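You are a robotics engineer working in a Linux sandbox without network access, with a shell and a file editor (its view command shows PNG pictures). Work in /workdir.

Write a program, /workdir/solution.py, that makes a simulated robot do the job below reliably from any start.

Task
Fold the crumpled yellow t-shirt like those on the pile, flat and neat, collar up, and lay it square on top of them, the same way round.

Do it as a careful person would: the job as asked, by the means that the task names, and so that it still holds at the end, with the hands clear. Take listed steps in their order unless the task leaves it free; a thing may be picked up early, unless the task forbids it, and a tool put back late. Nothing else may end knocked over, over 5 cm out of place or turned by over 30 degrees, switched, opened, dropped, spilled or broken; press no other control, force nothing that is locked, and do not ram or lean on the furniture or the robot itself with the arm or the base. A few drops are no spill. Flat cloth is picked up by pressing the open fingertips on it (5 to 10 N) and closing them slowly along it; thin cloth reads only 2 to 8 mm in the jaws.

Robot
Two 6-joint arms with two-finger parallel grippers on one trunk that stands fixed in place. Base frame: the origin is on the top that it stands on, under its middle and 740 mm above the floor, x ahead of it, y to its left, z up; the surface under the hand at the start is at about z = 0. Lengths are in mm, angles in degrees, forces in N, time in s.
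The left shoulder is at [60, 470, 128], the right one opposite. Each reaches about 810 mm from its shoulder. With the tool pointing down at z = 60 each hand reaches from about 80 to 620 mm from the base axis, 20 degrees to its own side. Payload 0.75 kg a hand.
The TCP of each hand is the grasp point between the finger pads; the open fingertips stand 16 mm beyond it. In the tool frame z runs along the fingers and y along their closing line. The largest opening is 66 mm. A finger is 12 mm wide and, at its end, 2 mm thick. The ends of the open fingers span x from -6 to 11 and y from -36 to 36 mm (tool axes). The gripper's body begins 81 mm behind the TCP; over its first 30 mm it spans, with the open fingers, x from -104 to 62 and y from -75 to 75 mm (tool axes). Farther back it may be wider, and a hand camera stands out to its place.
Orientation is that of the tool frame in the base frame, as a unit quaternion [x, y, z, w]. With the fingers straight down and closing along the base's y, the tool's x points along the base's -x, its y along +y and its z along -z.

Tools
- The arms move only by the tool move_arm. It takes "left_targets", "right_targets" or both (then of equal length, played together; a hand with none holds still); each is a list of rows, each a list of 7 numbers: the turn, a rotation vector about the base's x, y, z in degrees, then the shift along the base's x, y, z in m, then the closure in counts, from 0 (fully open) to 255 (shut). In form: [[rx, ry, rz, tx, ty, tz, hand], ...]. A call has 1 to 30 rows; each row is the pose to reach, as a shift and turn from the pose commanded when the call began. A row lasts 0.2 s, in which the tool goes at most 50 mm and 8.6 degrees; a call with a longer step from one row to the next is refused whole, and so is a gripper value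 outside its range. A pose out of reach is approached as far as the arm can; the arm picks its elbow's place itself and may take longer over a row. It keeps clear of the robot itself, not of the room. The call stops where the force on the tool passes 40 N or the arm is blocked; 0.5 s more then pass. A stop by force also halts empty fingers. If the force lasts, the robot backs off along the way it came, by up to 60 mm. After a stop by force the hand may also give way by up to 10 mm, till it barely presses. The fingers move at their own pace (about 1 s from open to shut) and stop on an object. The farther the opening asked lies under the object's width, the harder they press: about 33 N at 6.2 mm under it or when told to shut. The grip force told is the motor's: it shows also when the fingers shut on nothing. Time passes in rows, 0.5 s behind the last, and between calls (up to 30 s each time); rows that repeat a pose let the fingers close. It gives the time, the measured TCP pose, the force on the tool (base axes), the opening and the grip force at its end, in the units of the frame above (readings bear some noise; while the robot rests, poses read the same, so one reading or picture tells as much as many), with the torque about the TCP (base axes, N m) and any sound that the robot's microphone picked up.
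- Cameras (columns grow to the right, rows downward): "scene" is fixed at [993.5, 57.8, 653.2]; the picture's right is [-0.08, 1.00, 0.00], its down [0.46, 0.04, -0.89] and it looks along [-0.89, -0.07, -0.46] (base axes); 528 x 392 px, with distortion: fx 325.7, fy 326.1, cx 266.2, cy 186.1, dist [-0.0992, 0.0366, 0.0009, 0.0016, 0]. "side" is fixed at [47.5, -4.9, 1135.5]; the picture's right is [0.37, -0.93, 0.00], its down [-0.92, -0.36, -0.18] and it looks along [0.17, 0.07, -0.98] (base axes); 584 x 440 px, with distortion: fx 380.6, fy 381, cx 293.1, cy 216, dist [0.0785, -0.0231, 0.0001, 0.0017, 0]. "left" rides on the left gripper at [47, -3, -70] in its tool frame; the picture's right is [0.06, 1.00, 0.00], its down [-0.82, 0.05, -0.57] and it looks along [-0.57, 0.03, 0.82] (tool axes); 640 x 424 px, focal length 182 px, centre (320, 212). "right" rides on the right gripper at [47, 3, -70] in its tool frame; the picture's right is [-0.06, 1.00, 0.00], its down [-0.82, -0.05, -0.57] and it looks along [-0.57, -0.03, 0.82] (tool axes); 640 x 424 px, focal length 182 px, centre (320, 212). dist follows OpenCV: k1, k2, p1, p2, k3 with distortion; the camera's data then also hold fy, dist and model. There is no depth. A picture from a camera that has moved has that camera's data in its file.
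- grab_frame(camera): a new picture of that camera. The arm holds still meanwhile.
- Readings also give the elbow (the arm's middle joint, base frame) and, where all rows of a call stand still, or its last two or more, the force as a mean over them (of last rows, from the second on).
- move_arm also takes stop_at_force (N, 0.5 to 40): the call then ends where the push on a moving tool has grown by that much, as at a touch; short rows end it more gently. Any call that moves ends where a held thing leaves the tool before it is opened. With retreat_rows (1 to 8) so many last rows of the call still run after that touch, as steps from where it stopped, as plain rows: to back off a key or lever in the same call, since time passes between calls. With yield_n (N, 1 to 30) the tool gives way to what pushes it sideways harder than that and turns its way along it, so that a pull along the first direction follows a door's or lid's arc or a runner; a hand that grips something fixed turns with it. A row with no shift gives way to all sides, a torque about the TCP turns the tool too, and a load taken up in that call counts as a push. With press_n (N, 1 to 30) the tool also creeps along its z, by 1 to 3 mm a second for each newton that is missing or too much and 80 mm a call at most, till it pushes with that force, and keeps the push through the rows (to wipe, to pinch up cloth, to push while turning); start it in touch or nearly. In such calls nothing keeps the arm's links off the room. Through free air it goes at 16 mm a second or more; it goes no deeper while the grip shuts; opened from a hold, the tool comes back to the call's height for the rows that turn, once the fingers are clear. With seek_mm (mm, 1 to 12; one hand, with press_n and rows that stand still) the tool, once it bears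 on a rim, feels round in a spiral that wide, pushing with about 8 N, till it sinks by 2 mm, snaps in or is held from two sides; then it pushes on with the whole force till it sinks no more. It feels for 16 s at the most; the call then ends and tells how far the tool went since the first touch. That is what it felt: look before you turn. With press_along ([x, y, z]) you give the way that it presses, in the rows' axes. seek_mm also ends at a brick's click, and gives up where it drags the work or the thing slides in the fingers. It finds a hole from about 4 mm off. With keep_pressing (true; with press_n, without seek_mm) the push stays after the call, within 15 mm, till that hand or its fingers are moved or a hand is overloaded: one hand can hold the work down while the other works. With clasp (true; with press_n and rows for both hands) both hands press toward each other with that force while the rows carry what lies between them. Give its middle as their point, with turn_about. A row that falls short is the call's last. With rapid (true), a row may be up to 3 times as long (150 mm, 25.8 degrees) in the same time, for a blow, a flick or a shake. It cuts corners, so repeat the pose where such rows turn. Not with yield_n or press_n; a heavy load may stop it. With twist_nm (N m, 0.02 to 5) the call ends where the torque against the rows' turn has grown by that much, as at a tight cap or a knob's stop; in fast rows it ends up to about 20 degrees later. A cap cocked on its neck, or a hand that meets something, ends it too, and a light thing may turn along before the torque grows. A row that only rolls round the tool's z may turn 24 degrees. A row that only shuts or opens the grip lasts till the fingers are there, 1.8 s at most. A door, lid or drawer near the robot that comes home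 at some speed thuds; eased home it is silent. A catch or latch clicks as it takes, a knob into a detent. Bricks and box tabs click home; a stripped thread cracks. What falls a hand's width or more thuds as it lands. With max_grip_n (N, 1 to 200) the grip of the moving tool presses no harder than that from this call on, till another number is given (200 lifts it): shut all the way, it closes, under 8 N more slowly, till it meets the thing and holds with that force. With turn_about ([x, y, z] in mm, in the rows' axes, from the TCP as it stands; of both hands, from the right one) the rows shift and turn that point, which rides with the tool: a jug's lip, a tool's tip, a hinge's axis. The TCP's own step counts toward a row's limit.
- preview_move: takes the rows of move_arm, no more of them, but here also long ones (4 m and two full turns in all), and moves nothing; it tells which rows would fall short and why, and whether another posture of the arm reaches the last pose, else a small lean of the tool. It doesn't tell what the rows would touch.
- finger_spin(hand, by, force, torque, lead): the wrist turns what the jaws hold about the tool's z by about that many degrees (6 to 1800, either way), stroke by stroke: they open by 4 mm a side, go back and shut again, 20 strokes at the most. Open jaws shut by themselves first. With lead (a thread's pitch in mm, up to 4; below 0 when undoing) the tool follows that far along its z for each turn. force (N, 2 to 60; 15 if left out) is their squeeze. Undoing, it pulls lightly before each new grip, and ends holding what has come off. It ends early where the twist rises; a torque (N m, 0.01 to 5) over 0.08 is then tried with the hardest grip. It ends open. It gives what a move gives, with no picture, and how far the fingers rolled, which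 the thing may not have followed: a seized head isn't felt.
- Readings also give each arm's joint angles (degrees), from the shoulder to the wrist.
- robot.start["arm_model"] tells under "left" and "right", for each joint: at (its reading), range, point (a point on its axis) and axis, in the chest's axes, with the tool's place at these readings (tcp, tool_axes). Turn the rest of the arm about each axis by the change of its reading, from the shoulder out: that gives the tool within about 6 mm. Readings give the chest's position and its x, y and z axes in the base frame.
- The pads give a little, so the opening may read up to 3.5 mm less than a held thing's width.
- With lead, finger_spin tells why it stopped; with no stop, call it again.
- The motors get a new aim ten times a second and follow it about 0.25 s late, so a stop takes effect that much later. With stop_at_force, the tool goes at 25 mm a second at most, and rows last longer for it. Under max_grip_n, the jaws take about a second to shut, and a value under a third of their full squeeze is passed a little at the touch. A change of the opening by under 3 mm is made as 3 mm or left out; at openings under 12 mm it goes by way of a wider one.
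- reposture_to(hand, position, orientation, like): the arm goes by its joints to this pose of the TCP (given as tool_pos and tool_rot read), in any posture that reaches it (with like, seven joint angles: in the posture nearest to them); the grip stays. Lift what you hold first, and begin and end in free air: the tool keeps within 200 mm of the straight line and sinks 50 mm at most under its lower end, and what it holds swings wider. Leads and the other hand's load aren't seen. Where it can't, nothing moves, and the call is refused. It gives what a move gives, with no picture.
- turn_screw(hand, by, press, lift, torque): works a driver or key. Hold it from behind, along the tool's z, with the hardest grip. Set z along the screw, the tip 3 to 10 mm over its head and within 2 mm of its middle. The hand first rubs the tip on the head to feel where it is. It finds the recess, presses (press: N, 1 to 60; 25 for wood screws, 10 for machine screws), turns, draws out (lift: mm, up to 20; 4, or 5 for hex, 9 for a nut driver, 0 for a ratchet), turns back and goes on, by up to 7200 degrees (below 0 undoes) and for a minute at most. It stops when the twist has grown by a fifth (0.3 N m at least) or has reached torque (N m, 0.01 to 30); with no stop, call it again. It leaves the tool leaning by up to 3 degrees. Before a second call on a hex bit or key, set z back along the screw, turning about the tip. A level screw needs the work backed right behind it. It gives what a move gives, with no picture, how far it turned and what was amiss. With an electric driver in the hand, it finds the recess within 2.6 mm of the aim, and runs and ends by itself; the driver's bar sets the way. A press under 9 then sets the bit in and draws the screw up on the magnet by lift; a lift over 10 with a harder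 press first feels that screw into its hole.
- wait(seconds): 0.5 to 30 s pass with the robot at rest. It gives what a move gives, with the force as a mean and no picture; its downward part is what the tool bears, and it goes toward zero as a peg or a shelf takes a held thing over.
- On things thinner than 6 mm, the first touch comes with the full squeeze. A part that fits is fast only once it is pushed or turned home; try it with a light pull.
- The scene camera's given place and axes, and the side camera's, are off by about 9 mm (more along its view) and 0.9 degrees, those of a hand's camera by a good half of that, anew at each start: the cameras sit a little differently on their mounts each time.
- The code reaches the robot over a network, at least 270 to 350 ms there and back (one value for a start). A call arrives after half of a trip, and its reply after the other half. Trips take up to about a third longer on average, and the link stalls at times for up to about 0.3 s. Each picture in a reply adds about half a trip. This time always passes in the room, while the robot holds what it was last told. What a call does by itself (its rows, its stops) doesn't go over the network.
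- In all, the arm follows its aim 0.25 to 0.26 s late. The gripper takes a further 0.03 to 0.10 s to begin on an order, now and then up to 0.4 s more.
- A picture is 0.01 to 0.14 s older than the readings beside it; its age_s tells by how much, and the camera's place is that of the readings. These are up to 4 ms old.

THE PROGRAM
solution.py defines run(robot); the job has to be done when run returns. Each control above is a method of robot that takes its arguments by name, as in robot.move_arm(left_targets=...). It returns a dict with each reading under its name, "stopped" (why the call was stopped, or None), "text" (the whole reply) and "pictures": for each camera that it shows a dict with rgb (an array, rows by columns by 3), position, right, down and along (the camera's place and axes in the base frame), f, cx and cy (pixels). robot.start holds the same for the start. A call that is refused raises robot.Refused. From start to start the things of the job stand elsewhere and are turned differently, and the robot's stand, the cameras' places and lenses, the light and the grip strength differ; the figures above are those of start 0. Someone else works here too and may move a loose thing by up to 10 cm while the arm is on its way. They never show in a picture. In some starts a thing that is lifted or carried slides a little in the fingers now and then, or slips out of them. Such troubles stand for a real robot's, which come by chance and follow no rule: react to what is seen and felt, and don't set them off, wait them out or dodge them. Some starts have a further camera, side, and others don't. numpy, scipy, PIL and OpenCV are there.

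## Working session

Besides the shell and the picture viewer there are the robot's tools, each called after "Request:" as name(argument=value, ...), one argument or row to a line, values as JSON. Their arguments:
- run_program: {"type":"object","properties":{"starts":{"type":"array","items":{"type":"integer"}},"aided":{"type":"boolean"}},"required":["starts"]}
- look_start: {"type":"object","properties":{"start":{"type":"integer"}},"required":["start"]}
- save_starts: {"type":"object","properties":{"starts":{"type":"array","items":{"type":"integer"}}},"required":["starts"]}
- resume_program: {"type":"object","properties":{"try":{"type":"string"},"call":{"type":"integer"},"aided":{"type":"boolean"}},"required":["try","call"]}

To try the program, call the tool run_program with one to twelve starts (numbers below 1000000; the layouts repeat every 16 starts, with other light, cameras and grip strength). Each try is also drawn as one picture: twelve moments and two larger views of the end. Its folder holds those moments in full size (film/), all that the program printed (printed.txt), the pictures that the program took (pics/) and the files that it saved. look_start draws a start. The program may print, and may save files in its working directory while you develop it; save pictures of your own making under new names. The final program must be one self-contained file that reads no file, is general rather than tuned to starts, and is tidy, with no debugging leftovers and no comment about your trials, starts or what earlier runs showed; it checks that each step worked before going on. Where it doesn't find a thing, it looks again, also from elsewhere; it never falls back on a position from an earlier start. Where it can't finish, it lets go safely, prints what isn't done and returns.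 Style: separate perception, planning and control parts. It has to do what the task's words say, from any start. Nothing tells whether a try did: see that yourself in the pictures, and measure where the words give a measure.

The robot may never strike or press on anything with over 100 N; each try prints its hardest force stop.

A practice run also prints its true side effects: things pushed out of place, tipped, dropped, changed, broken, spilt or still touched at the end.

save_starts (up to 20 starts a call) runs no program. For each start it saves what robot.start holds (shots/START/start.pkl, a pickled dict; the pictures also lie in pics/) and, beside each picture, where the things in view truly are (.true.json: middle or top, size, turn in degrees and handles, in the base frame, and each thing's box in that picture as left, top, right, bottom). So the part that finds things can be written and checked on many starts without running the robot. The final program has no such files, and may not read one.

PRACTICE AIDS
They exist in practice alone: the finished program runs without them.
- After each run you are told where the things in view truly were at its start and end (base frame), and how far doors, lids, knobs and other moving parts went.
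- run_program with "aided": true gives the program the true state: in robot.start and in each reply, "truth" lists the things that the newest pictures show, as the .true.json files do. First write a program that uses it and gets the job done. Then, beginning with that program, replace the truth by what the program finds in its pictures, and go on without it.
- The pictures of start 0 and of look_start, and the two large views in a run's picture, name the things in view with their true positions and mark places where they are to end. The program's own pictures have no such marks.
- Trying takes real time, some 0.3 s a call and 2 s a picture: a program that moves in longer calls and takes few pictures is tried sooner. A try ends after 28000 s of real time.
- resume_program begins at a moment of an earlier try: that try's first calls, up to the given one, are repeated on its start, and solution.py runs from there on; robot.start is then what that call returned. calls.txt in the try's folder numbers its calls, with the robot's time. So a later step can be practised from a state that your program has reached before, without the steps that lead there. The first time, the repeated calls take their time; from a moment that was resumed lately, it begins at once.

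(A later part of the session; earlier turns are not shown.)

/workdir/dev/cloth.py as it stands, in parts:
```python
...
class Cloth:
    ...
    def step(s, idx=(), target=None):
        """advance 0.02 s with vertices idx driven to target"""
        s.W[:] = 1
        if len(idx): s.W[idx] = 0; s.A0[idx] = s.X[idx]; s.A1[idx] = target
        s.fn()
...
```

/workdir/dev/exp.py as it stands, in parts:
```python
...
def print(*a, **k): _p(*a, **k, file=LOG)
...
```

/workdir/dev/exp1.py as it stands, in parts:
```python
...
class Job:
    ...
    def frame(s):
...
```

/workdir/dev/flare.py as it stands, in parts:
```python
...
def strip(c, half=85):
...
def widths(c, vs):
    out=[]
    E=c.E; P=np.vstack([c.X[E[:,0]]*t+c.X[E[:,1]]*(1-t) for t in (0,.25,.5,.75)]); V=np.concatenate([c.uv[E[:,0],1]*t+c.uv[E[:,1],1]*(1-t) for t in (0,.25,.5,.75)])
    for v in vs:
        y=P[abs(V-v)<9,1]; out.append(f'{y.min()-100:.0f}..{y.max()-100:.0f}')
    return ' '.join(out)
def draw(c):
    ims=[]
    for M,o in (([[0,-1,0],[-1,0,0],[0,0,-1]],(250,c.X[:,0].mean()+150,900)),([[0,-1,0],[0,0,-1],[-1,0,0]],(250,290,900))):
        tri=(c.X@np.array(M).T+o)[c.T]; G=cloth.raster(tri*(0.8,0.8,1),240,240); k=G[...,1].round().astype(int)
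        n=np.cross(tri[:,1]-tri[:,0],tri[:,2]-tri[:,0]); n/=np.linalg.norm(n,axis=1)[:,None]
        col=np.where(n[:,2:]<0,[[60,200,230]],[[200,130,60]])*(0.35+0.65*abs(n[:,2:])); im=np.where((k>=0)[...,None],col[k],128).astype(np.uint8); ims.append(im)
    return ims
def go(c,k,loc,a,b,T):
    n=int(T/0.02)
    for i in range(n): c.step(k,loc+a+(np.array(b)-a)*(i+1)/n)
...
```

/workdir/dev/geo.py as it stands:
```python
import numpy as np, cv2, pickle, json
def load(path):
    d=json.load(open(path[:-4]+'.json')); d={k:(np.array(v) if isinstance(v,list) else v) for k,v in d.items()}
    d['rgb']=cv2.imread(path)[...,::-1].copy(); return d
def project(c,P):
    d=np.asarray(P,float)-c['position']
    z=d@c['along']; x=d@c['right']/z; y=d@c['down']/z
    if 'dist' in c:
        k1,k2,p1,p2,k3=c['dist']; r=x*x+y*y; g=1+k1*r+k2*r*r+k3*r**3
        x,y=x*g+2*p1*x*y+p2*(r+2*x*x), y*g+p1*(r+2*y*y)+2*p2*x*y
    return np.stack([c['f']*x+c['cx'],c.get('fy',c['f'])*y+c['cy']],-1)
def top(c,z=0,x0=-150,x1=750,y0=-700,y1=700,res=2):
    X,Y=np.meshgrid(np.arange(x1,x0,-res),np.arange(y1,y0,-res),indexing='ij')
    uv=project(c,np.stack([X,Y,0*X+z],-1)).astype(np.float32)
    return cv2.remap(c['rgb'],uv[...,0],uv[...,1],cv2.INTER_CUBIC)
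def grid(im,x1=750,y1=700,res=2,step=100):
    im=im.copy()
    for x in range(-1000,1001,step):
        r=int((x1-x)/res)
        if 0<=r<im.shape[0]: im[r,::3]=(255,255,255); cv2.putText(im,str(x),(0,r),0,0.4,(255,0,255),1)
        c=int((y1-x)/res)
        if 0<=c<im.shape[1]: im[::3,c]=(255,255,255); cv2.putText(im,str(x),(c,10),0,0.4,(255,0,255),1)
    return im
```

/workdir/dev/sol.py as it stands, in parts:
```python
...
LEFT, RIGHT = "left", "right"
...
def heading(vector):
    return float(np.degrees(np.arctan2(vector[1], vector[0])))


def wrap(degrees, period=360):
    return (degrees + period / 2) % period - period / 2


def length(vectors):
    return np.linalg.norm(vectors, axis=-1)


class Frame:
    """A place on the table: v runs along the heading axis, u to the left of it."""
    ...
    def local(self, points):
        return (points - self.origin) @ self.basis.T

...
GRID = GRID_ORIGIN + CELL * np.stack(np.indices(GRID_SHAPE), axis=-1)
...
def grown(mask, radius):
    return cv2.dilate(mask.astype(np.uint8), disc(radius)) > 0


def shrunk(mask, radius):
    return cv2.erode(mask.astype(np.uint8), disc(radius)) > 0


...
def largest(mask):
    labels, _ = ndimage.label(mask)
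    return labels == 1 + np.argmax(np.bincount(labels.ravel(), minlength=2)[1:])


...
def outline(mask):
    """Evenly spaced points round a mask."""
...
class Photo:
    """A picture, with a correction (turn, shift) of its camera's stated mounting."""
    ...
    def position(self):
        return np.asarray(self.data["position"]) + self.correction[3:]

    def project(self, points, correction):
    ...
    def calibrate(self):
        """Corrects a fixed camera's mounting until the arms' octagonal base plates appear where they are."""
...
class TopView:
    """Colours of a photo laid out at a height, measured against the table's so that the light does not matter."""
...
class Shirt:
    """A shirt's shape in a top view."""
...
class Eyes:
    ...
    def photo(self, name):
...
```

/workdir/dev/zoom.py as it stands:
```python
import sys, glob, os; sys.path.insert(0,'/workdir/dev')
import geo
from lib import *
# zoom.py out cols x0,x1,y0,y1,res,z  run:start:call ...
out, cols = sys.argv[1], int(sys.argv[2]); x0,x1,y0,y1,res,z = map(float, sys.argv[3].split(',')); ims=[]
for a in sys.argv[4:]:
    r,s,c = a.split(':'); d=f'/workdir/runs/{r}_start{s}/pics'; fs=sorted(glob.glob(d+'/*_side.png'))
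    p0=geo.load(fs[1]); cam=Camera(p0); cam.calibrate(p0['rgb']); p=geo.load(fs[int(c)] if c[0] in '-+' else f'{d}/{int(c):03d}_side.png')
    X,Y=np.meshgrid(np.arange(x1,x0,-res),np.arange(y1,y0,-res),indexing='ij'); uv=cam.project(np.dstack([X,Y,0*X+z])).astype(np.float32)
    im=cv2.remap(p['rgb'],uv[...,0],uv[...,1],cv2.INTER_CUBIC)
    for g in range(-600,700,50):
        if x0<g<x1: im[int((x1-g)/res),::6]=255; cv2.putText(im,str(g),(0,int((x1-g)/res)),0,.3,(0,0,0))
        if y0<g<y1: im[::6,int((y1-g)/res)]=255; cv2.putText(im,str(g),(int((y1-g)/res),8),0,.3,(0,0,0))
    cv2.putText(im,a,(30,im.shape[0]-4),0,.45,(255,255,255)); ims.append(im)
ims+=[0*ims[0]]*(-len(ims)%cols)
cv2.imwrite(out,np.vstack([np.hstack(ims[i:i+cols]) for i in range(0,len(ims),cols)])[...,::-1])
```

View /workdir/view/a.png

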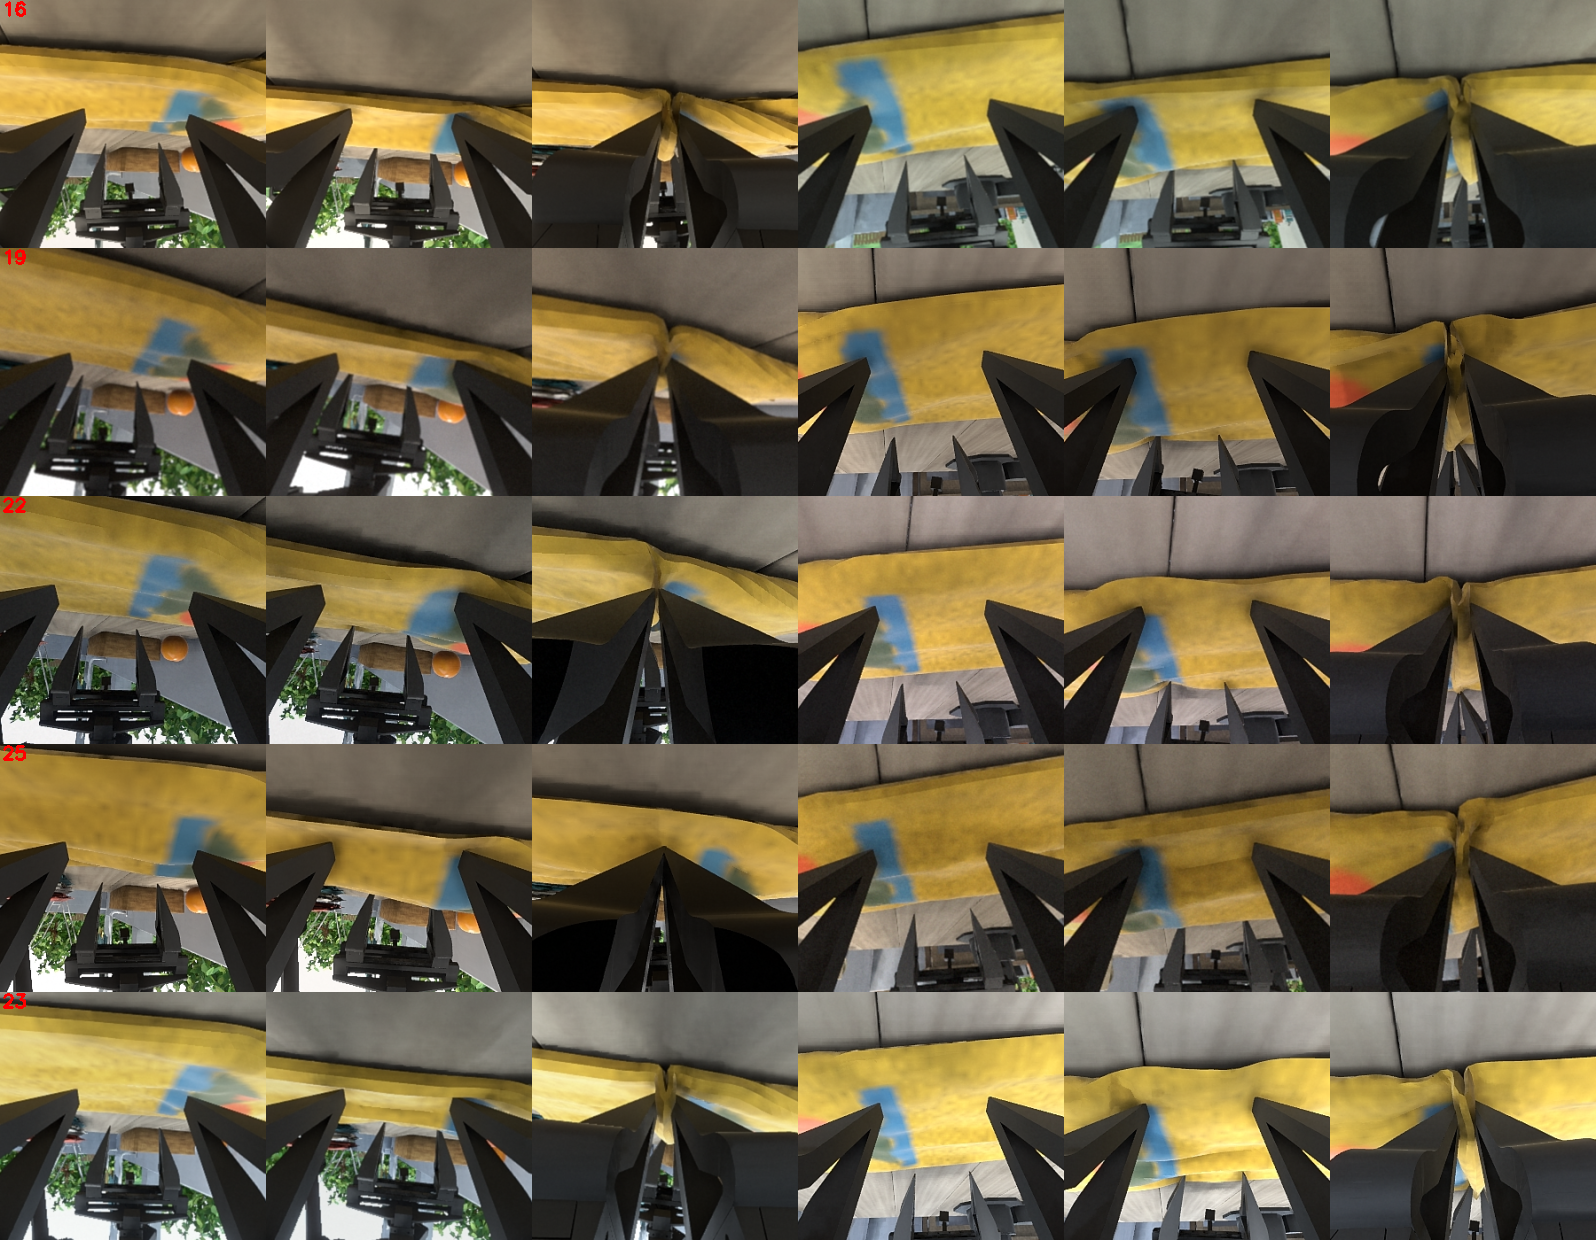

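View /workdir/view/b.png

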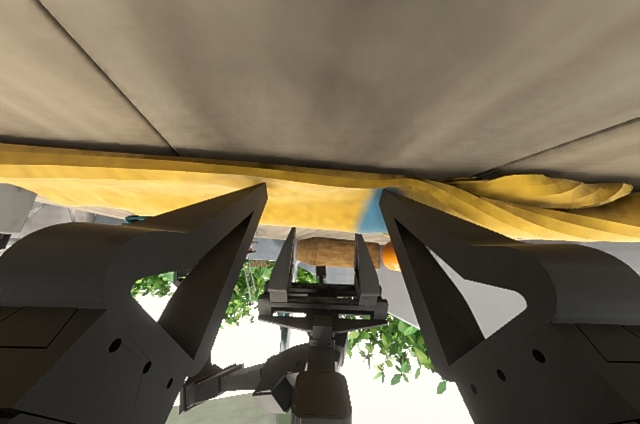

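```bash
cd /workdir; cat dev/tnew.py | head -20; cat > dev/thand.py <<'E'
import sys, glob, json; sys.path.insert(0,'/workdir/dev')
import geo
from sol import *
np.set_printoptions(precision=1, suppress=True, linewidth=200)
def load(f): return Photo(geo.load(f))
def masks(photo, ring):
    rgb=photo.data['rgb'].astype(np.float32); logs=np.log(cv2.GaussianBlur(rgb,(0,0),0.8)+4)
    f=np.dstack([logs[...,0]-logs[...,1],logs[...,2]-logs[...,1],logs[...,1]])
    px=np.round(photo.project(ring,np.zeros(6))).astype(int); px=px[((px>=0)&(px<(640,424))).all(1)]; t=f[px[:,1],px[:,0]]
    t=t[(t[:,1]>np.percentile(t[:,1],75)-0.3)&(t[:,2]>np.percentile(t[:,2],75)-0.6)]
    red,blue,light=np.moveaxis(f-np.median(t,axis=0),-1,0)
    return red,blue,light
def sdf(m): return ndimage.distance_transform_edt(~m)-ndimage.distance_transform_edt(m)
def fit(photo, shirt, frame, show=None):
    ring=GRID[grown(shirt.mask,90)&~grown(shirt.mask,30)][::7]; red,blue,light=masks(photo,np.c_[ring,0*ring[:,0]])
    yellow=(blue<-0.4)&(red<0.06-0.3*blue); band=(red<-0.22)&(blue>0.05); 
    finger=grown(shrunk((light<-0.35)&(blue>-0.2)&(red>-0.15)&(red<0.2),4),8)
    cloth=largest(ndimage.binary_fill_holes(yellow|band|(red>0.3)|((red<-0.08)&(blue<0.02))))
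    edge=shirt.border; loc=frame.local(edge); edge=edge[(loc[:,1]>25)&(loc[:,1]<380)]; edge=edge-4*np.sign(frame.local(edge)[:,:1])*frame.basis[0]
    b=outline(largest(shirt.view.blue&shirt.mask)); lb=frame.local(b); b=b[(lb[:,1]<np.median(lb[:,1])-4)&(abs(lb[:,0]-lb[:,0].mean())<55)]
    S=[cv2.GaussianBlur(sdf(m).astype(np.float32),(0,0),1) for m in (cloth,band)]; P=[np.c_[edge,0*edge[:,0]+5],np.c_[b,0*b[:,0]+10]]; c=np.zeros(6); eye=photo.position()
    at=lambda im,q: ndimage.map_coordinates(im,q.T[::-1],order=1,mode='nearest',output=float)
    for scale in (8,3,1.5):
        Q=[]
        for p in P:
            q=photo.project(p,c); Q.append(p[(at(finger.astype(float),q)<0.5)&((q>3)&(q<(636,420))).all(1)&((p-eye)@photo.data['along']>15)])
        def res(c): return np.r_[at(S[0],photo.project(Q[0],c))+4*182/length(Q[0]-eye),2*at(S[1],photo.project(Q[1],c)),3*c/(3,3,3,6,6,6)]
        r=least_squares(res,c,loss='soft_l1',f_scale=scale); c=r.x
    im=photo.data['rgb'].copy()
    for p in Q:
        for q in photo.project(p,c): cv2.circle(im,tuple(map(int,q)),1,(255,0,255),-1)
        for q in photo.project(p,0*c)[::3]: cv2.circle(im,tuple(map(int,q)),1,(0,255,255),-1)
    return c,np.median(abs(r.fun)),im
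def tool(photo,hand,c):
    d=photo.data; y=1 if hand==LEFT else -1; A=np.array([[0.06*y,1,0],[-0.82,0.05*y,-0.57],[-0.57,0.03*y,0.82]]); u,_,v=np.linalg.svd(A); A=u@v
    W=Rotation.from_rotvec(c[:3],degrees=True).apply([d['right'],d['down'],d['along']]); M=W.T@A
    return np.array(d['position'])+c[3:]-M@(47,-3*y,-70), M
if __name__=='__main__':
  ims=[]
  for s in sys.argv[2:]:
    d=f'/workdir/runs/{sys.argv[1]}_start{s}'; S=sorted(glob.glob(d+'/pics/*_side.png')); num=lambda f:int(f.split('/')[-1][:3])
    L=sorted(glob.glob(d+'/pics/*_left.png'))[-3:]; Rr=[f for f in sorted(glob.glob(d+'/pics/*_right.png')) if num(f)>num(L[0])][:3]
    p0=load(S[1]); p0.calibrate(); p=load([f for f in S if num(f)<num(L[0])][-1]); p.correction=p0.correction
    shirt=Shirt(TopView(p,8),'yellow'); j=json.load(open(d+'/crease.json')); frame=Frame(j['frame'][:2],j['frame'][2])
    for hand,fs in ((LEFT,L),(RIGHT,Rr)):
        ph=load(fs[0]); c,mis,im=fit(ph,shirt,frame); ims.append(im[60:340,60:580]); out=[]
        want=frame.local(np.array(j['states'][hand][:2]))
        for cc,q in ((0*c,ph),(c,ph),(0*c,load(fs[1])),(c,load(fs[1]))):
            pos,M=tool(q,hand,cc); y=M[:,1]*np.sign(M[:2,1]@frame.basis[1]); tip=pos+16*M[:,2]+2.5*M[:,0]
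            out.append(f'uv{frame.local(tip[:2])-want} z{tip[2]:.0f} up{np.degrees(y[2]):.1f} yaw{wrap(heading(y)-frame.axis):.1f}')
        print(s,hand[0],f'{mis:.1f} | read',out[0],'| true',out[1],'| press read',out[2],'| true',out[3])
  ims=[cv2.resize(i,(400,215)) for i in ims]; ims+=[0*ims[0]]*(-len(ims)%4)
  cv2.imwrite('/workdir/view/a.png',np.vstack([np.hstack(ims[i:i+4]) for i in range(0,len(ims),4)])[...,::-1])
E
python3 dev/thand.py 015 16 18 19 20 21 22 23 24 25 26 27
```

```text
import sys, glob, re, time; sys.path.insert(0,'/workdir/dev')
import geo
import types; src=open('/workdir/dev/sol.py').read().replace("if misfit > 3.4:","MIS.append(round(float(misfit),1))\n        if misfit > 9:"); MIS=[]; exec(src)
np.set_printoptions(precision=0, suppress=True, linewidth=220)
def photos(d, cam='side'):
    fs=sorted(glob.glob(d+f'/pics/*_{cam}.png'))[1:]; P=[Photo(geo.load(f)) for f in fs]
    if cam=='side':
        P[0].calibrate()
        for p in P: p.correction=P[0].correction
    return P
if __name__=='__main__':
  for d in sorted(glob.glob('/workdir/runs/012_start*')):
    o=photos(d)[-1]; c=photos(d,'right')[-1]; t=time.time(); pile=top_of_pile(o,c,'red'); r=Room(TopView(o,4.))
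    print(d[-8:],pile.frame.origin,round(pile.frame.axis,1),pile.size,round(pile.top),pile.shirt.neck(pile.frame),packet_faults(pile,pile),flat_drape(pile).frame.origin,round(area(pile.shirt.mask)/np.prod(pile.size),2),r.distance(np.array([[600,0,0],[500,-170,0],[350,-300,0],[135,-251,0.]])),MIS[-1])
  for d in sorted(glob.glob('/workdir/runs/011_start*')):
    names=[l.split()[1] for l in open(d+'/log.txt') if l.startswith('LOOK')]; out=[]; bed=Frame((128,24),22)
    for n,p in zip(names,photos(d)):
        s=Shirt(TopView(p,4. if n!='pile' else 85.),'yellow')
        try:
            if n in('draped','apex'): out.append((bool(s.hem()),bool(s.rolled_hem(OPENING_DRAPE.frame))))
16 l 1.9 | read uv[-0.4  1.3] z39 up-0.2 yaw-0.3 | true uv[-17.7  10.2] z17 up0.7 yaw-3.4 | press read uv[-1.2  0.7] z13 up-3.0 yaw-2.6 | true uv[-18.2   9.7] z-10 up-1.8 yaw-5.9
16 r 0.9 | read uv[ 1.4 -0.9] z35 up-0.4 yaw0.0 | true uv[  39. -280.] z-32 up51.1 yaw-61.2 | press read uv[1.2 0.5] z5 up0.3 yaw0.3 | true uv[  38.9 -279.2] z-62 up51.4 yaw-61.5
18 l 5.0 | read uv[-0.6 -1.6] z39 up-0.3 yaw0.1 | true uv[-11.3  -8.8] z24 up4.5 yaw-5.5 | press read uv[-13.8   2.1] z10 up1.0 yaw2.3 | true uv[-26.4  -4.1] z-4 up5.5 yaw-3.2
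18 r 1.2 | read uv[-0.6  1.2] z34 up-0.3 yaw0.4 | true uv[  34.7 -257.5] z-32 up53.5 yaw-50.9 | press read uv[5.8 5.3] z7 up1.2 yaw-1.6 | true uv[  41.7 -262.6] z-61 up53.5 yaw-57.9
19 l 2.5 | read uv[-0.2  0.1] z40 up0.1 yaw-0.1 | true uv[-16.2   3.7] z28 up-0.7 yaw12.8 | press read uv[-1.1 -0.1] z9 up-4.7 yaw-3.2 | true uv[-17.7   4. ] z-3 up-5.0 yaw9.1
19 r 1.3 | read uv[-0.  -1.6] z36 up-0.3 yaw-0.1 | true uv[  34.8 -294.4] z-50 up48.7 yaw-58.8 | press read uv[1.8 1.4] z7 up-0.0 yaw-0.3 | true uv[  36.6 -292.4] z-79 up48.7 yaw-59.4
20 l 3.2 | read uv[2.6 0.4] z39 up-0.1 yaw0.1 | true uv[ 0.2 -3.5] z34 up2.2 yaw4.1 | press read uv[-4.7  0.1] z7 up-3.1 yaw-2.9 | true uv[-7.6 -3.8] z2 up-0.6 yaw0.9
20 r 0.6 | read uv[-0.5 -1.3] z34 up-0.2 yaw-0.3 | true uv[  31.3 -286.6] z-47 up48.5 yaw-59.2 | press read uv[3.6 2.3] z1 up0.6 yaw-0.2 | true uv[  35.1 -284.2] z-79 up48.9 yaw-59.9
21 l 1.9 | read uv[-0.3 -2.2] z38 up-0.5 yaw-0.2 | true uv[-17.4  -9.6] z22 up3.0 yaw1.2 | press read uv[-10.    3.8] z12 up-0.3 yaw2.4 | true uv[-27.   -3.5] z-5 up3.1 yaw3.8
21 r 1.7 | read uv[-1.1 -0.7] z34 up-0.0 yaw-0.0 | true uv[ -1.2 -15.9] z48 up12.7 yaw-3.9 | press read uv[8.4 5.6] z6 up1.8 yaw-1.6 | true uv[  7.9 -11.2] z20 up14.5 yaw-5.6
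22 l 1.2 | read uv[1.6 3.5] z35 up-0.2 yaw0.0 | true uv[-5.9 26.2] z39 up-5.3 yaw-21.0 | press read uv[-0.8 -1.3] z7 up-3.7 yaw-2.1 | true uv[-7.5 21.3] z12 up-6.8 yaw-24.8
22 r 0.7 | read uv[0.1 3.6] z31 up-0.2 yaw0.3 | true uv[  35.6 -256.3] z-44 up50.2 yaw-66.5 | press read uv[-1.5  1.6] z3 up0.4 yaw0.2 | true uv[  33.7 -259.5] z-72 up50.4 yaw-67.7
23 l 1.4 | read uv[0.7 2.7] z41 up0.1 yaw0.3 | true uv[-1.4 -9.1] z41 up1.5 yaw3.1 | press read uv[-5.5  2.6] z14 up-2.2 yaw-3.0 | true uv[-8.  -9.2] z14 up-1.0 yaw-0.1
23 r 1.4 | read uv[-0.8 -1.8] z34 up-0.4 yaw-0.1 | true uv[-7.4 -0.8] z45 up0.5 yaw-1.3 | press read uv[4.3 2.9] z2 up0.4 yaw-0.2 | true uv[-2.3  3.9] z14 up1.3 yaw-1.3
24 l 2.4 | read uv[1. 1.] z37 up-0.1 yaw-0.0 | true uv[-5.9  6.5] z40 up2.2 yaw3.0 | press read uv[-5.5  0.9] z7 up-5.7 yaw-4.5 | true uv[-13.4   6.7] z9 up-3.2 yaw-1.7
24 r 0.9 | read uv[-0.9  0.6] z33 up-0.3 yaw-0.1 | true uv[  25.6 -238.9] z-34 up50.1 yaw-55.9 | press read uv[7.5 7.8] z11 up1.9 yaw-1.6 | true uv[  33.8 -240.1] z-55 up50.5 yaw-61.2
25 l 1.7 | read uv[1.1 0.1] z40 up-0.2 yaw0.1 | true uv[-1.6 -1.7] z46 up-1.6 yaw-1.0 | press read uv[ 1.3 -1.6] z10 up-4.2 yaw-2.0 | true uv[-1.1 -3.4] z16 up-5.7 yaw-2.8
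25 r 1.0 | read uv[-2.8 -2. ] z32 up-0.5 yaw0.1 | true uv[  22.9 -289.2] z-25 up52.0 yaw-51.3 | press read uv[0.5 1.2] z1 up-0.3 yaw0.1 | true uv[  26.2 -286.4] z-56 up52.1 yaw-51.6
26 l 1.1 | read uv[-0.8  3.8] z38 up0.4 yaw0.1 | true uv[-123.5 -318.1] z-22 up47.7 yaw69.0 | press read uv[-1.9  0.7] z6 up-3.1 yaw-2.3 | true uv[-127.2 -316.6] z-58 up45.9 yaw64.2
26 r 1.6 | read uv[-0.1 -1.2] z35 up-0.0 yaw-0.2 | true uv[10.  -2.2] z40 up-1.5 yaw-2.1 | press read uv[1.9 1.4] z5 up-3.9 yaw0.9 | true uv[12.4  0.5] z10 up-5.4 yaw-1.2
27 l 1.9 | read uv[ 1.2 -0.7] z40 up-0.0 yaw0.3 | true uv[ 13.9 -62.6] z47 up6.8 yaw4.7 | press read uv[-9.2  2.6] z15 up-5.4 yaw-5.1 | true uv[  1.8 -58.5] z21 up2.2 yaw-1.3
27 r 0.9 | read uv[-0.  -3.4] z39 up-1.4 yaw0.1 | true uv[-5.7  1.8] z29 up-1.8 yaw0.1 | press read uv[5.9 3. ] z8 up-0.3 yaw0.0 | true uv[0.3 8.2] z-1 up-0.7 yaw-0.0
```

View /workdir/view/a.png

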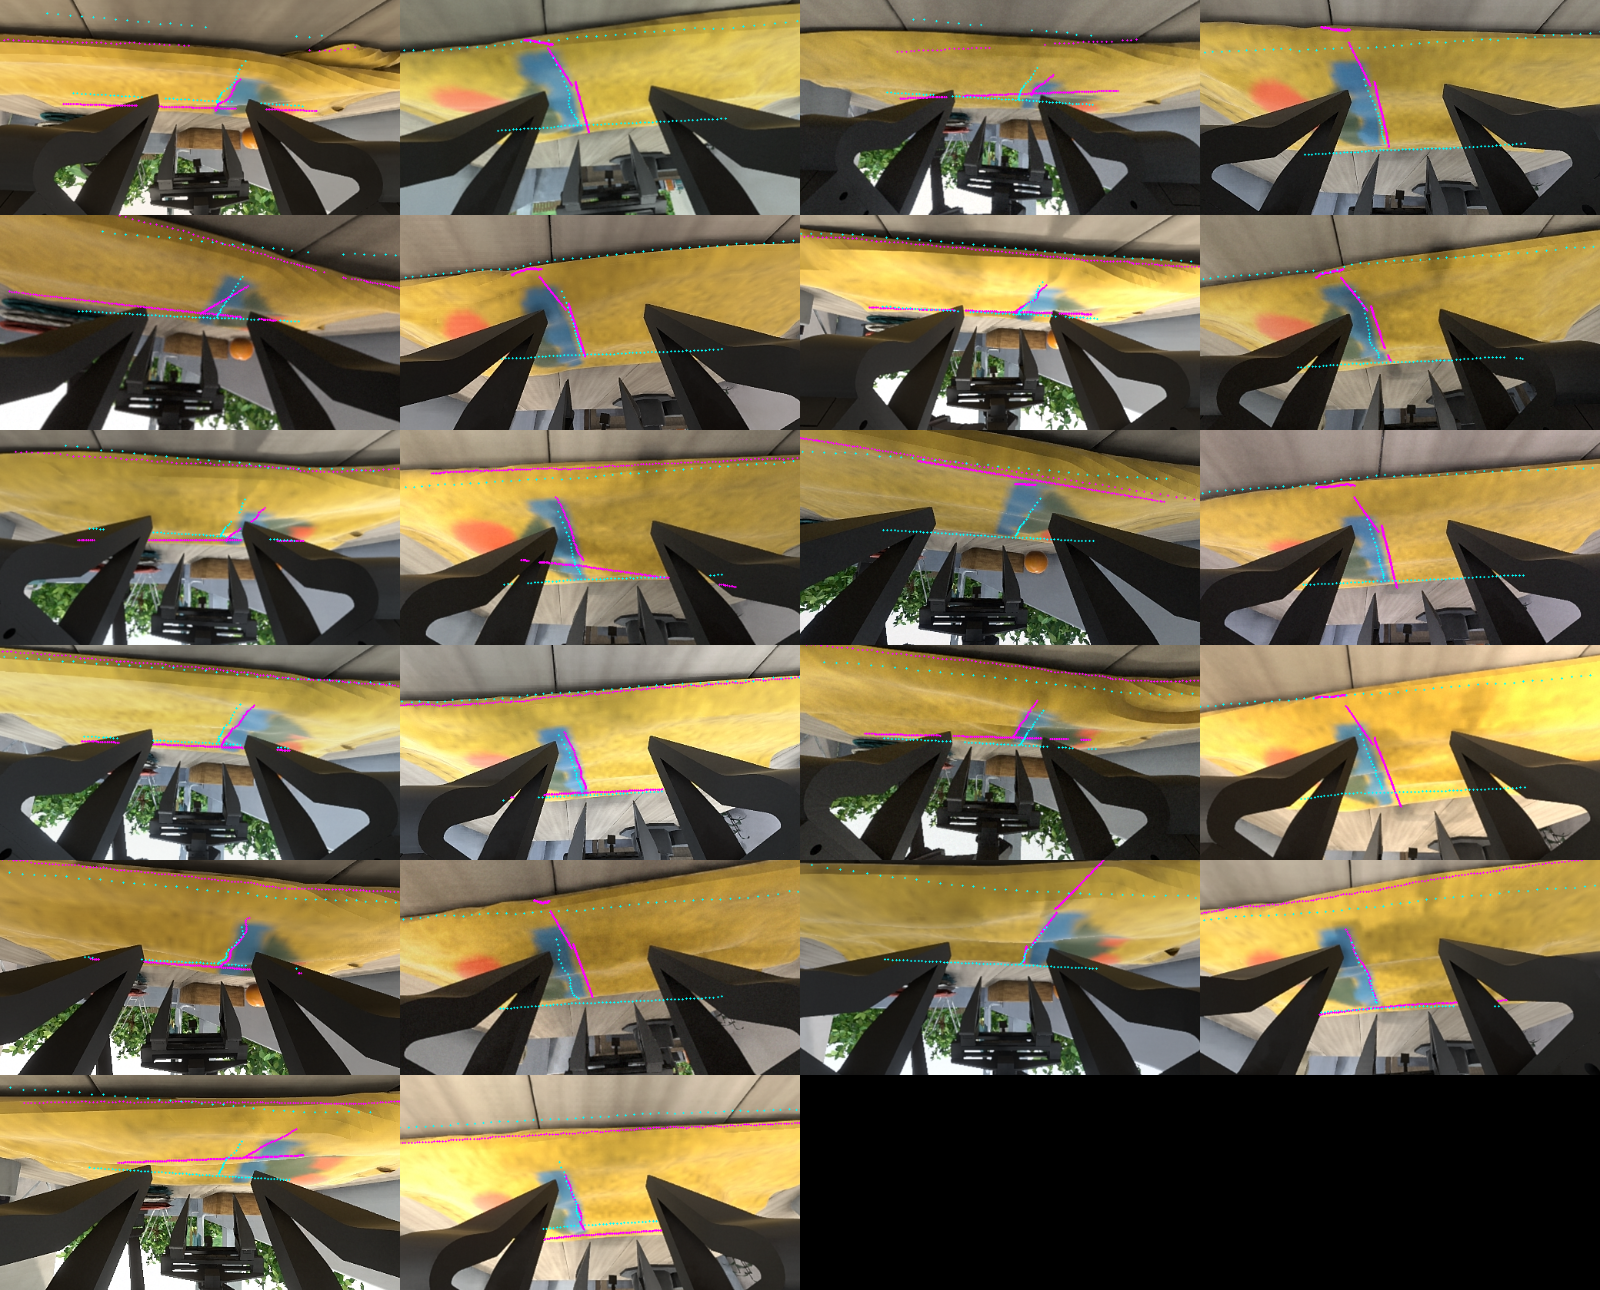

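```bash
cd /workdir; cat > dev/flare2.py <<'E'
import sys; sys.path.insert(0,'/workdir/dev')
from flare import *
from multiprocessing import Pool
def pinch(c,x0,u):
    k=np.nonzero((abs(c.X[:,0]-x0)<21)&(abs(c.X[:,1]-100-u)<10))[0]; q=c.X[k].copy(); d=q[:,0]-x0; lay=q[:,2]
    return k,np.c_[305+np.sign(d)*np.minimum(abs(d),1.5+0.35*lay),q[:,1],26-abs(d)+0.35*lay]
def drive(c,k,end,n=40):
    q=c.X[k].copy()
    for i in range(n): c.step(k,q+(end-q)*(i+1)/n)
def trial(a):
    mode,inset,err,lift=a; half=85
    c=cloth.Cloth(ell=22,h=16); c.P[10:15]=(-900,-800,0,1,0); strip(c,half); c.X[:,1]+=4.5
    ims=[]; k,end=pinch(c,305,-(half-inset)); z0=0
    if mode=='both':
        k2,e2=pinch(c,305+err,half-inset); k=np.r_[k,k2]; end=np.vstack([end,e2]); drive(c,k,end); ims+=draw(c)
    else:
        drive(c,k,end); z0=lift; drive(c,k,end+(0,0,lift),40); drive(c,k,end+(0,0,lift),20); end=end+(0,0,lift); ims+=draw(c)
        top=c.X[(abs(c.X[:,1]-160)<25),2].max(); tip=np.array([100+half-inset,top-24]); d=np.array([np.sin(1.0),np.cos(1.0)]); r=c.X[:,1:]-tip
        k2=np.nonzero((r@d>-4)&(r@d<45)&(abs(r@(d[1],-d[0]))<10)&(abs(c.X[:,0]-305)<35))[0]; e2=c.X[k2].copy(); m=(e2[:,0].max()+e2[:,0].min())/2
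        e2[:,0]=305+err+(e2[:,0]-m)*12/np.ptp(e2[:,0]); k=np.r_[k,k2]; end=np.vstack([end,e2]); drive(c,k,end); e2=e2+(-err,0,lift+26-top); end[-len(k2):]=e2; drive(c,k,end,20); end=end-(0,0,lift)
        mode+=f' top {top:.0f}'
    P=[np.array(p,float) for p in ((0,0,z0),(0,0,230),(0,0,230),(-15,0,175),(-55,0,165),(-210,0,40),(-245,0,10))]
    go(c,k,end,P[0],P[1],1.2); go(c,k,end,P[1],P[2],1.5); w1=widths(c,(10,205,380)); ims+=draw(c)[1:]
    for p,b,T in zip(P[2:],P[3:],(0.6,0.4,1.0,0.6)): go(c,k,end,p,b,T)
    for i in range(50): c.step()
    print(f'{mode} inset {inset} err {err} lift {lift} | hung {w1} | laid {widths(c,(10,205,380))}',flush=True)
    return np.vstack(ims+draw(c)[:1])
if __name__=='__main__':
    ims=Pool(2).map(trial,eval(sys.argv[1]),1); cv2.imwrite('/workdir/view/a.png',cv2.resize(np.hstack(ims),None,fx=.8,fy=.8))
E
rm -f view/*.png; python3 dev/flare2.py "[('both',33,0,0),('both',33,8,0),('both',58,0,0),('both',58,8,0),('seq',58,0,60),('seq',58,8,60),('seq',50,8,60),('seq',58,8,110)]"
```

```text
both inset 33 err 0 lift 0 | hung -79..81 -86..86 -92..120 | laid -86..91 -86..91 -94..135
both inset 33 err 8 lift 0 | hung -84..79 -86..85 -85..114 | laid -92..83 -89..87 -100..110
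both inset 58 err 8 lift 0 | hung -72..45 -85..77 -75..86 | laid -101..58 -83..72 -92..95
both inset 58 err 0 lift 0 | hung -72..62 -85..84 -83..74 | laid -86..86 -90..83 -89..92
seq top 50 inset 58 err 0 lift 60 | hung -65..126 -85..53 -43..127 | laid -71..167 -90..69 -47..138
seq top 50 inset 58 err 8 lift 60 | hung -65..126 -85..53 -43..127 | laid -71..167 -90..69 -47..137
seq top 48 inset 50 err 8 lift 60 | hung -66..128 -85..55 -68..123 | laid -70..167 -90..57 -84..126
seq top 69 inset 58 err 8 lift 110 | hung -59..81 -85..40 -34..128 | laid -61..100 -102..53 -42..143
```

View /workdir/view/a.png

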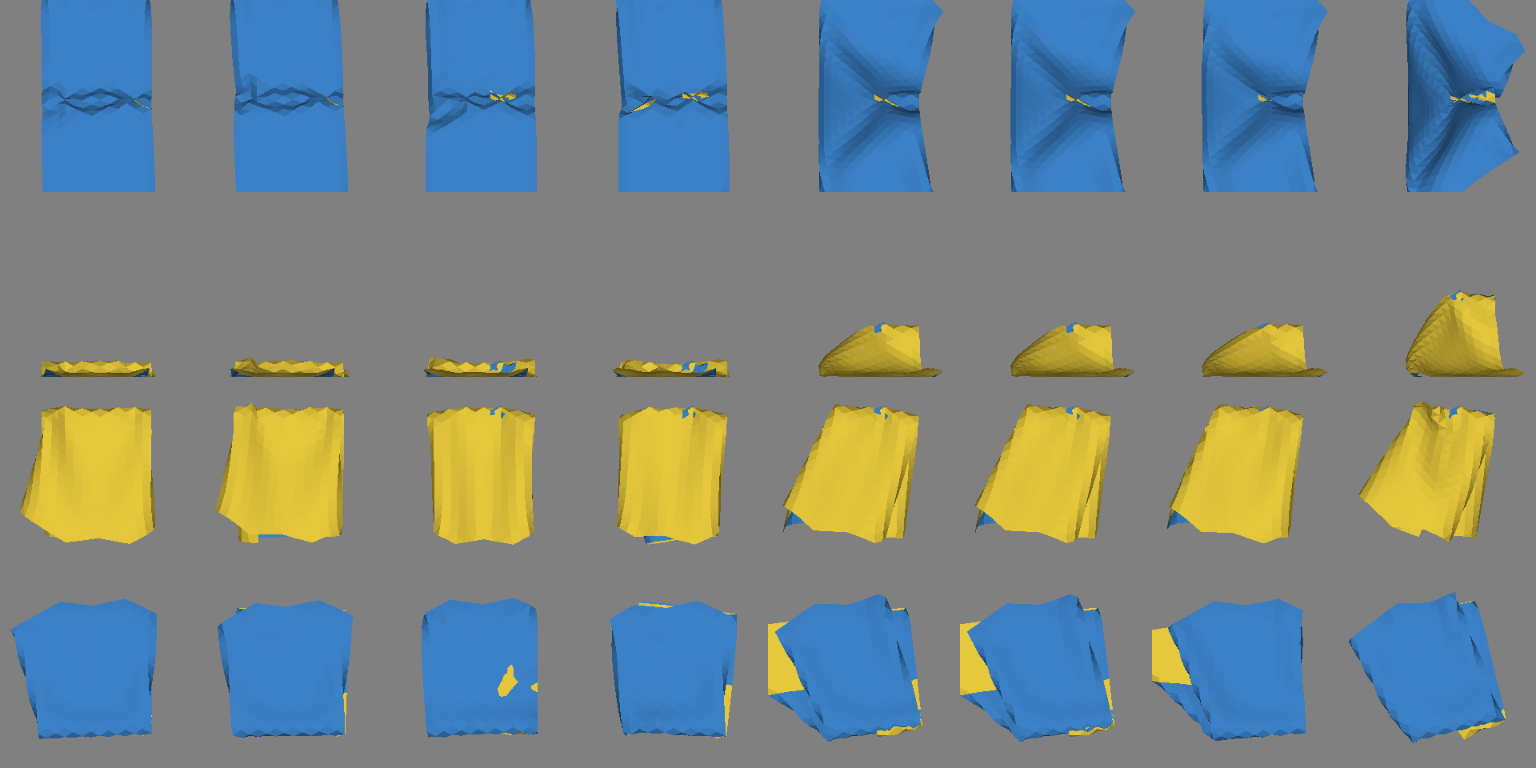

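```bash
cd /workdir; python3 - <<'E'
import glob,cv2,numpy as np
rows=[]
for s in (25,22,23):
    d=f'runs/015_start{s}/pics'; L=sorted(glob.glob(d+'/*_left.png'))[-3:]; n0=int(L[0].split('/')[-1][:3])
    Rr=[f for f in sorted(glob.glob(d+'/*_right.png')) if int(f.split('/')[-1][:3])>n0][:3]
    ims=[cv2.resize(cv2.imread(f)[110:290,190:450],None,fx=2,fy=2,interpolation=cv2.INTER_CUBIC) for f in L[1:]]+[cv2.resize(cv2.imread(Rr[1])[200:320,233:406],(520,360),interpolation=cv2.INTER_CUBIC)]
    rows.append(np.hstack(ims))
cv2.imwrite('view/a.png',np.vstack(rows))
import pickle
st=pickle.load(open('shots/0/start.pkl','rb')); print([j['range'] for j in st['arm_model']['right']['joints']] if 'joints' in st['arm_model']['right'] else st['arm_model']['right'])
E
```

```text
{'at': [-0.01, -3.8, 0.0, 99.22, -0.12, 85.47, -0.16], 'range': [[-175.0, 175.0], [-104.0, 70.0], [0.0, 0.0], [2.0, 178.0], [-175.0, 175.0], [-105.0, 126.0], [-175.0, 175.0]], 'point': [[60.0, -470.0, -48.0], [60.0, -470.0, 0.0], [60.0, -470.0, 0.0], [99.5, -470.0, 303.3], [298.6, -470.1, 284.4], [398.2, -470.1, 275.0], [396.6, -470.3, 170.3]], 'axis': [[0.0, 0.0, 1.0], [0.0003, 1.0, 0.0], [0.0, 0.0, 0.0], [0.0003, 1.0, 0.0], [0.9955, -0.0003, -0.0945], [0.0001, 1.0, -0.0021], [-0.0156, -0.0021, -0.9999]], 'slides': [False, False, False, False, False, False, False], 'tcp': [395.2, -470.5, 75.3], 'tool_axes': [[-0.9999, -0.0019, 0.0148], [-0.002, 1.0, -0.0021], [-0.0148, -0.0021, -0.9999]]}
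```

View /workdir/view/a.png

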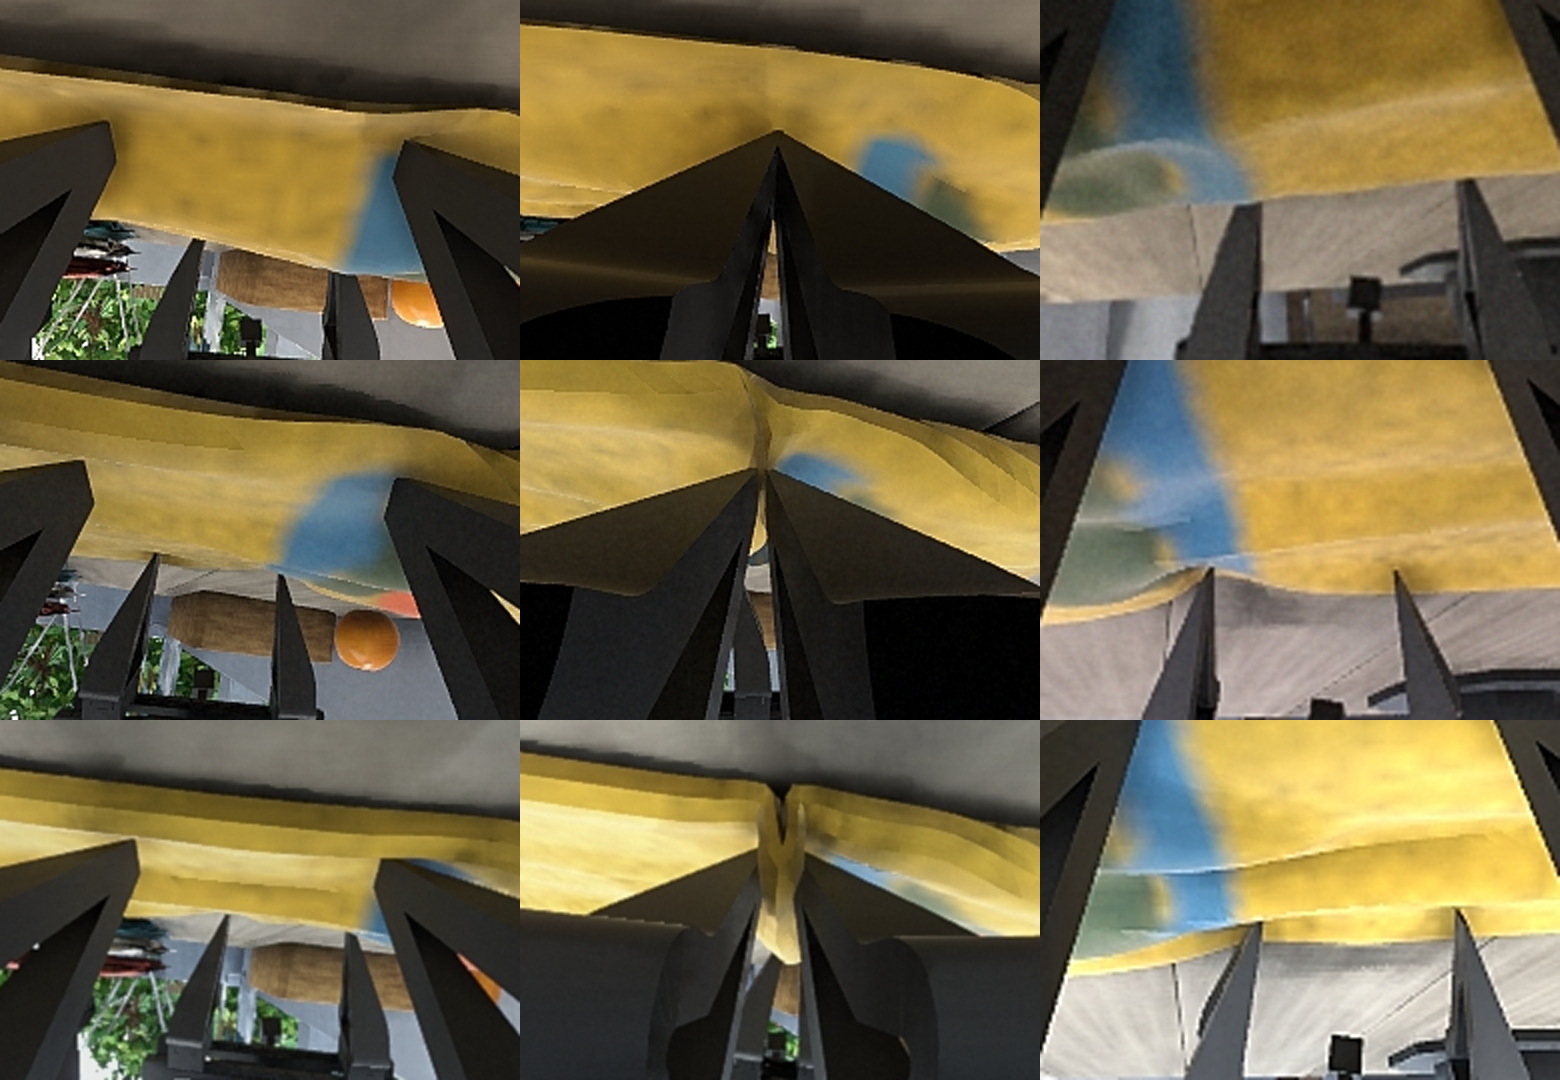

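```bash
cd /workdir; rm view/*.png; python3 dev/zoom.py view/b.png 6 -50,330,-400,-80,1.25,85 $(for s in 19 21 16; do echo 015:$s:-3 015:$s:-2 015:$s:-1; done) 015:23:-2 015:24:-2 015:22:-2; cat dev/exp4.py | cut -c1-250; grep -h -v '^  #' runs/010_start*/log.txt | cut -c1-250 | head -20
```

```text
import sys; sys.path.insert(0, '/workdir/dev')
from exp3 import *
def run(robot):
    s = Job(Logged(robot)); H = s.hands; s.look('strip', 8)
    fr = squared(BED, s.mask, (40, 370)); uv = fr.local(s.P); L = np.percentile(uv[:, 1], 99.8)
    vc = L-220; e = extent(uv, 0, vc); us = {RIGHT: e[0]+30, LEFT: e[1]-30}; width = 54
    spec = {h: (fr.at(us[h], vc), fr.axis) for h in HANDS}
    G = cheapest({h: pinch_offers(h, np.r_[p, 25], a, width, 2) for h, (p, a) in spec.items()}, {}, H.room)
    H.move({h: [Goal((*g[:2], 85), g[YAW], g[LEAN], width), Goal((*g[:2], 22), rows=2)] for h, g in G.items()}, pace=2)
    def tell(n): log(n, *[(H.lag(h), H.reply[h+'_wrist_force'], H.width(h)) for h in HANDS])
    tell('hover'); H.move({h: [Goal((*g[:2], 2), rows=2), Goal(), Goal()] for h, g in G.items()}); tell('z2')
    c = 255*(1-width/66); still = lambda c: [0, 0, 0, 0, 0, 0, c]
    H.reply = s.robot.move_arm(left_targets=[still(c)]*4, right_targets=[still(c)]*4, press_n=7, press_along=[0, 0, -1]); tell('pressed'); log(H.reply['text']); s.snap(LEFT, RIGHT)
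    rows = [still(k) for k in np.linspace(c, 255, 9)[1:]]+[still(255)]
    H.reply = s.robot.move_arm(left_targets=rows, right_targets=rows, press_n=7, press_along=[0, 0, -1]); tell('shut'); log(H.reply['text'])
    for h in HANDS: H.state[h][OPENING] = H.wanted[h][OPENING] = 0
    s.snap(LEFT, RIGHT)
    at = lambda f, h, v, z: (*f.at(us[h], v), z)
    H.move({h: [Goal(at(fr, h, vc, 60))] for h in HANDS}); tell('up'); log(H.reply['text'])
    pf = Frame((300, 60), fr.axis); top = 0
    H.move({h: [Goal(at(fr, h, vc, 240)), Goal(at(pf, h, 160, top+240))] for h in HANDS}); s.snap('scene'); tell('hang')
    H.move({h: [Goal(at(pf, h, 150, top+195)), Goal(at(pf, h, 85, top+180)), Goal(at(pf, h, -92, top+40)), Goal(at(pf, h, -110, top+14))] for h in HANDS}); s.snap('scene')
    s.release(width=30); H.park(); s.look('pile', top+13); s.snap('scene')
LOOK strip area 702
hover (array([ 2., -3.,  9.]), [0.7, -0.3, 1.9], 54.1) (array([ 4., -4.,  2.]), [0.1, 1.5, 3.6], 54.5)
z2 (array([-2.,  2.,  4.]), [-2.9, 2.7, 2.1], 54.1) (array([ 4., -2.,  7.]), [0.9, -0.7, 5.8], 54.5)
pressed (array([-1., -2., -0.]), [-2.1, 4.4, 10.8], 53.8) (array([ 4., -1.,  6.]), [-0.7, -1.6, 8.6], 54.5)
t: 134.0
left_tool_pos: [266.6, 152.2, 23.0]
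left_tool_rot: [0.539, 0.782, -0.207, 0.234]
left_wrist_force: [-2.1, 4.4, 10.8]
left_mean force: [-2.74, 3.21, 5.78]
left_torque: [0.09, -0.09, -0.13]
left_gripper_width: 53.8
left_finger_force: 0.1
left_joint angles: [48.7, 5.2, 0.0, 137.1, 74.7, 16.5, -90.0]
left_elbow: [117.0, 405.1, 421.1]
right_tool_pos: [308.1, 53.3, 27.7]
right_tool_rot: [0.758, -0.57, -0.257, -0.188]
right_wrist_force: [-0.7, -1.6, 8.6]
right_mean force: [0.61, -0.77, 7.64]
right_torque: [-0.16, 0.19, 0.14]
right_gripper_width: 54.5
```

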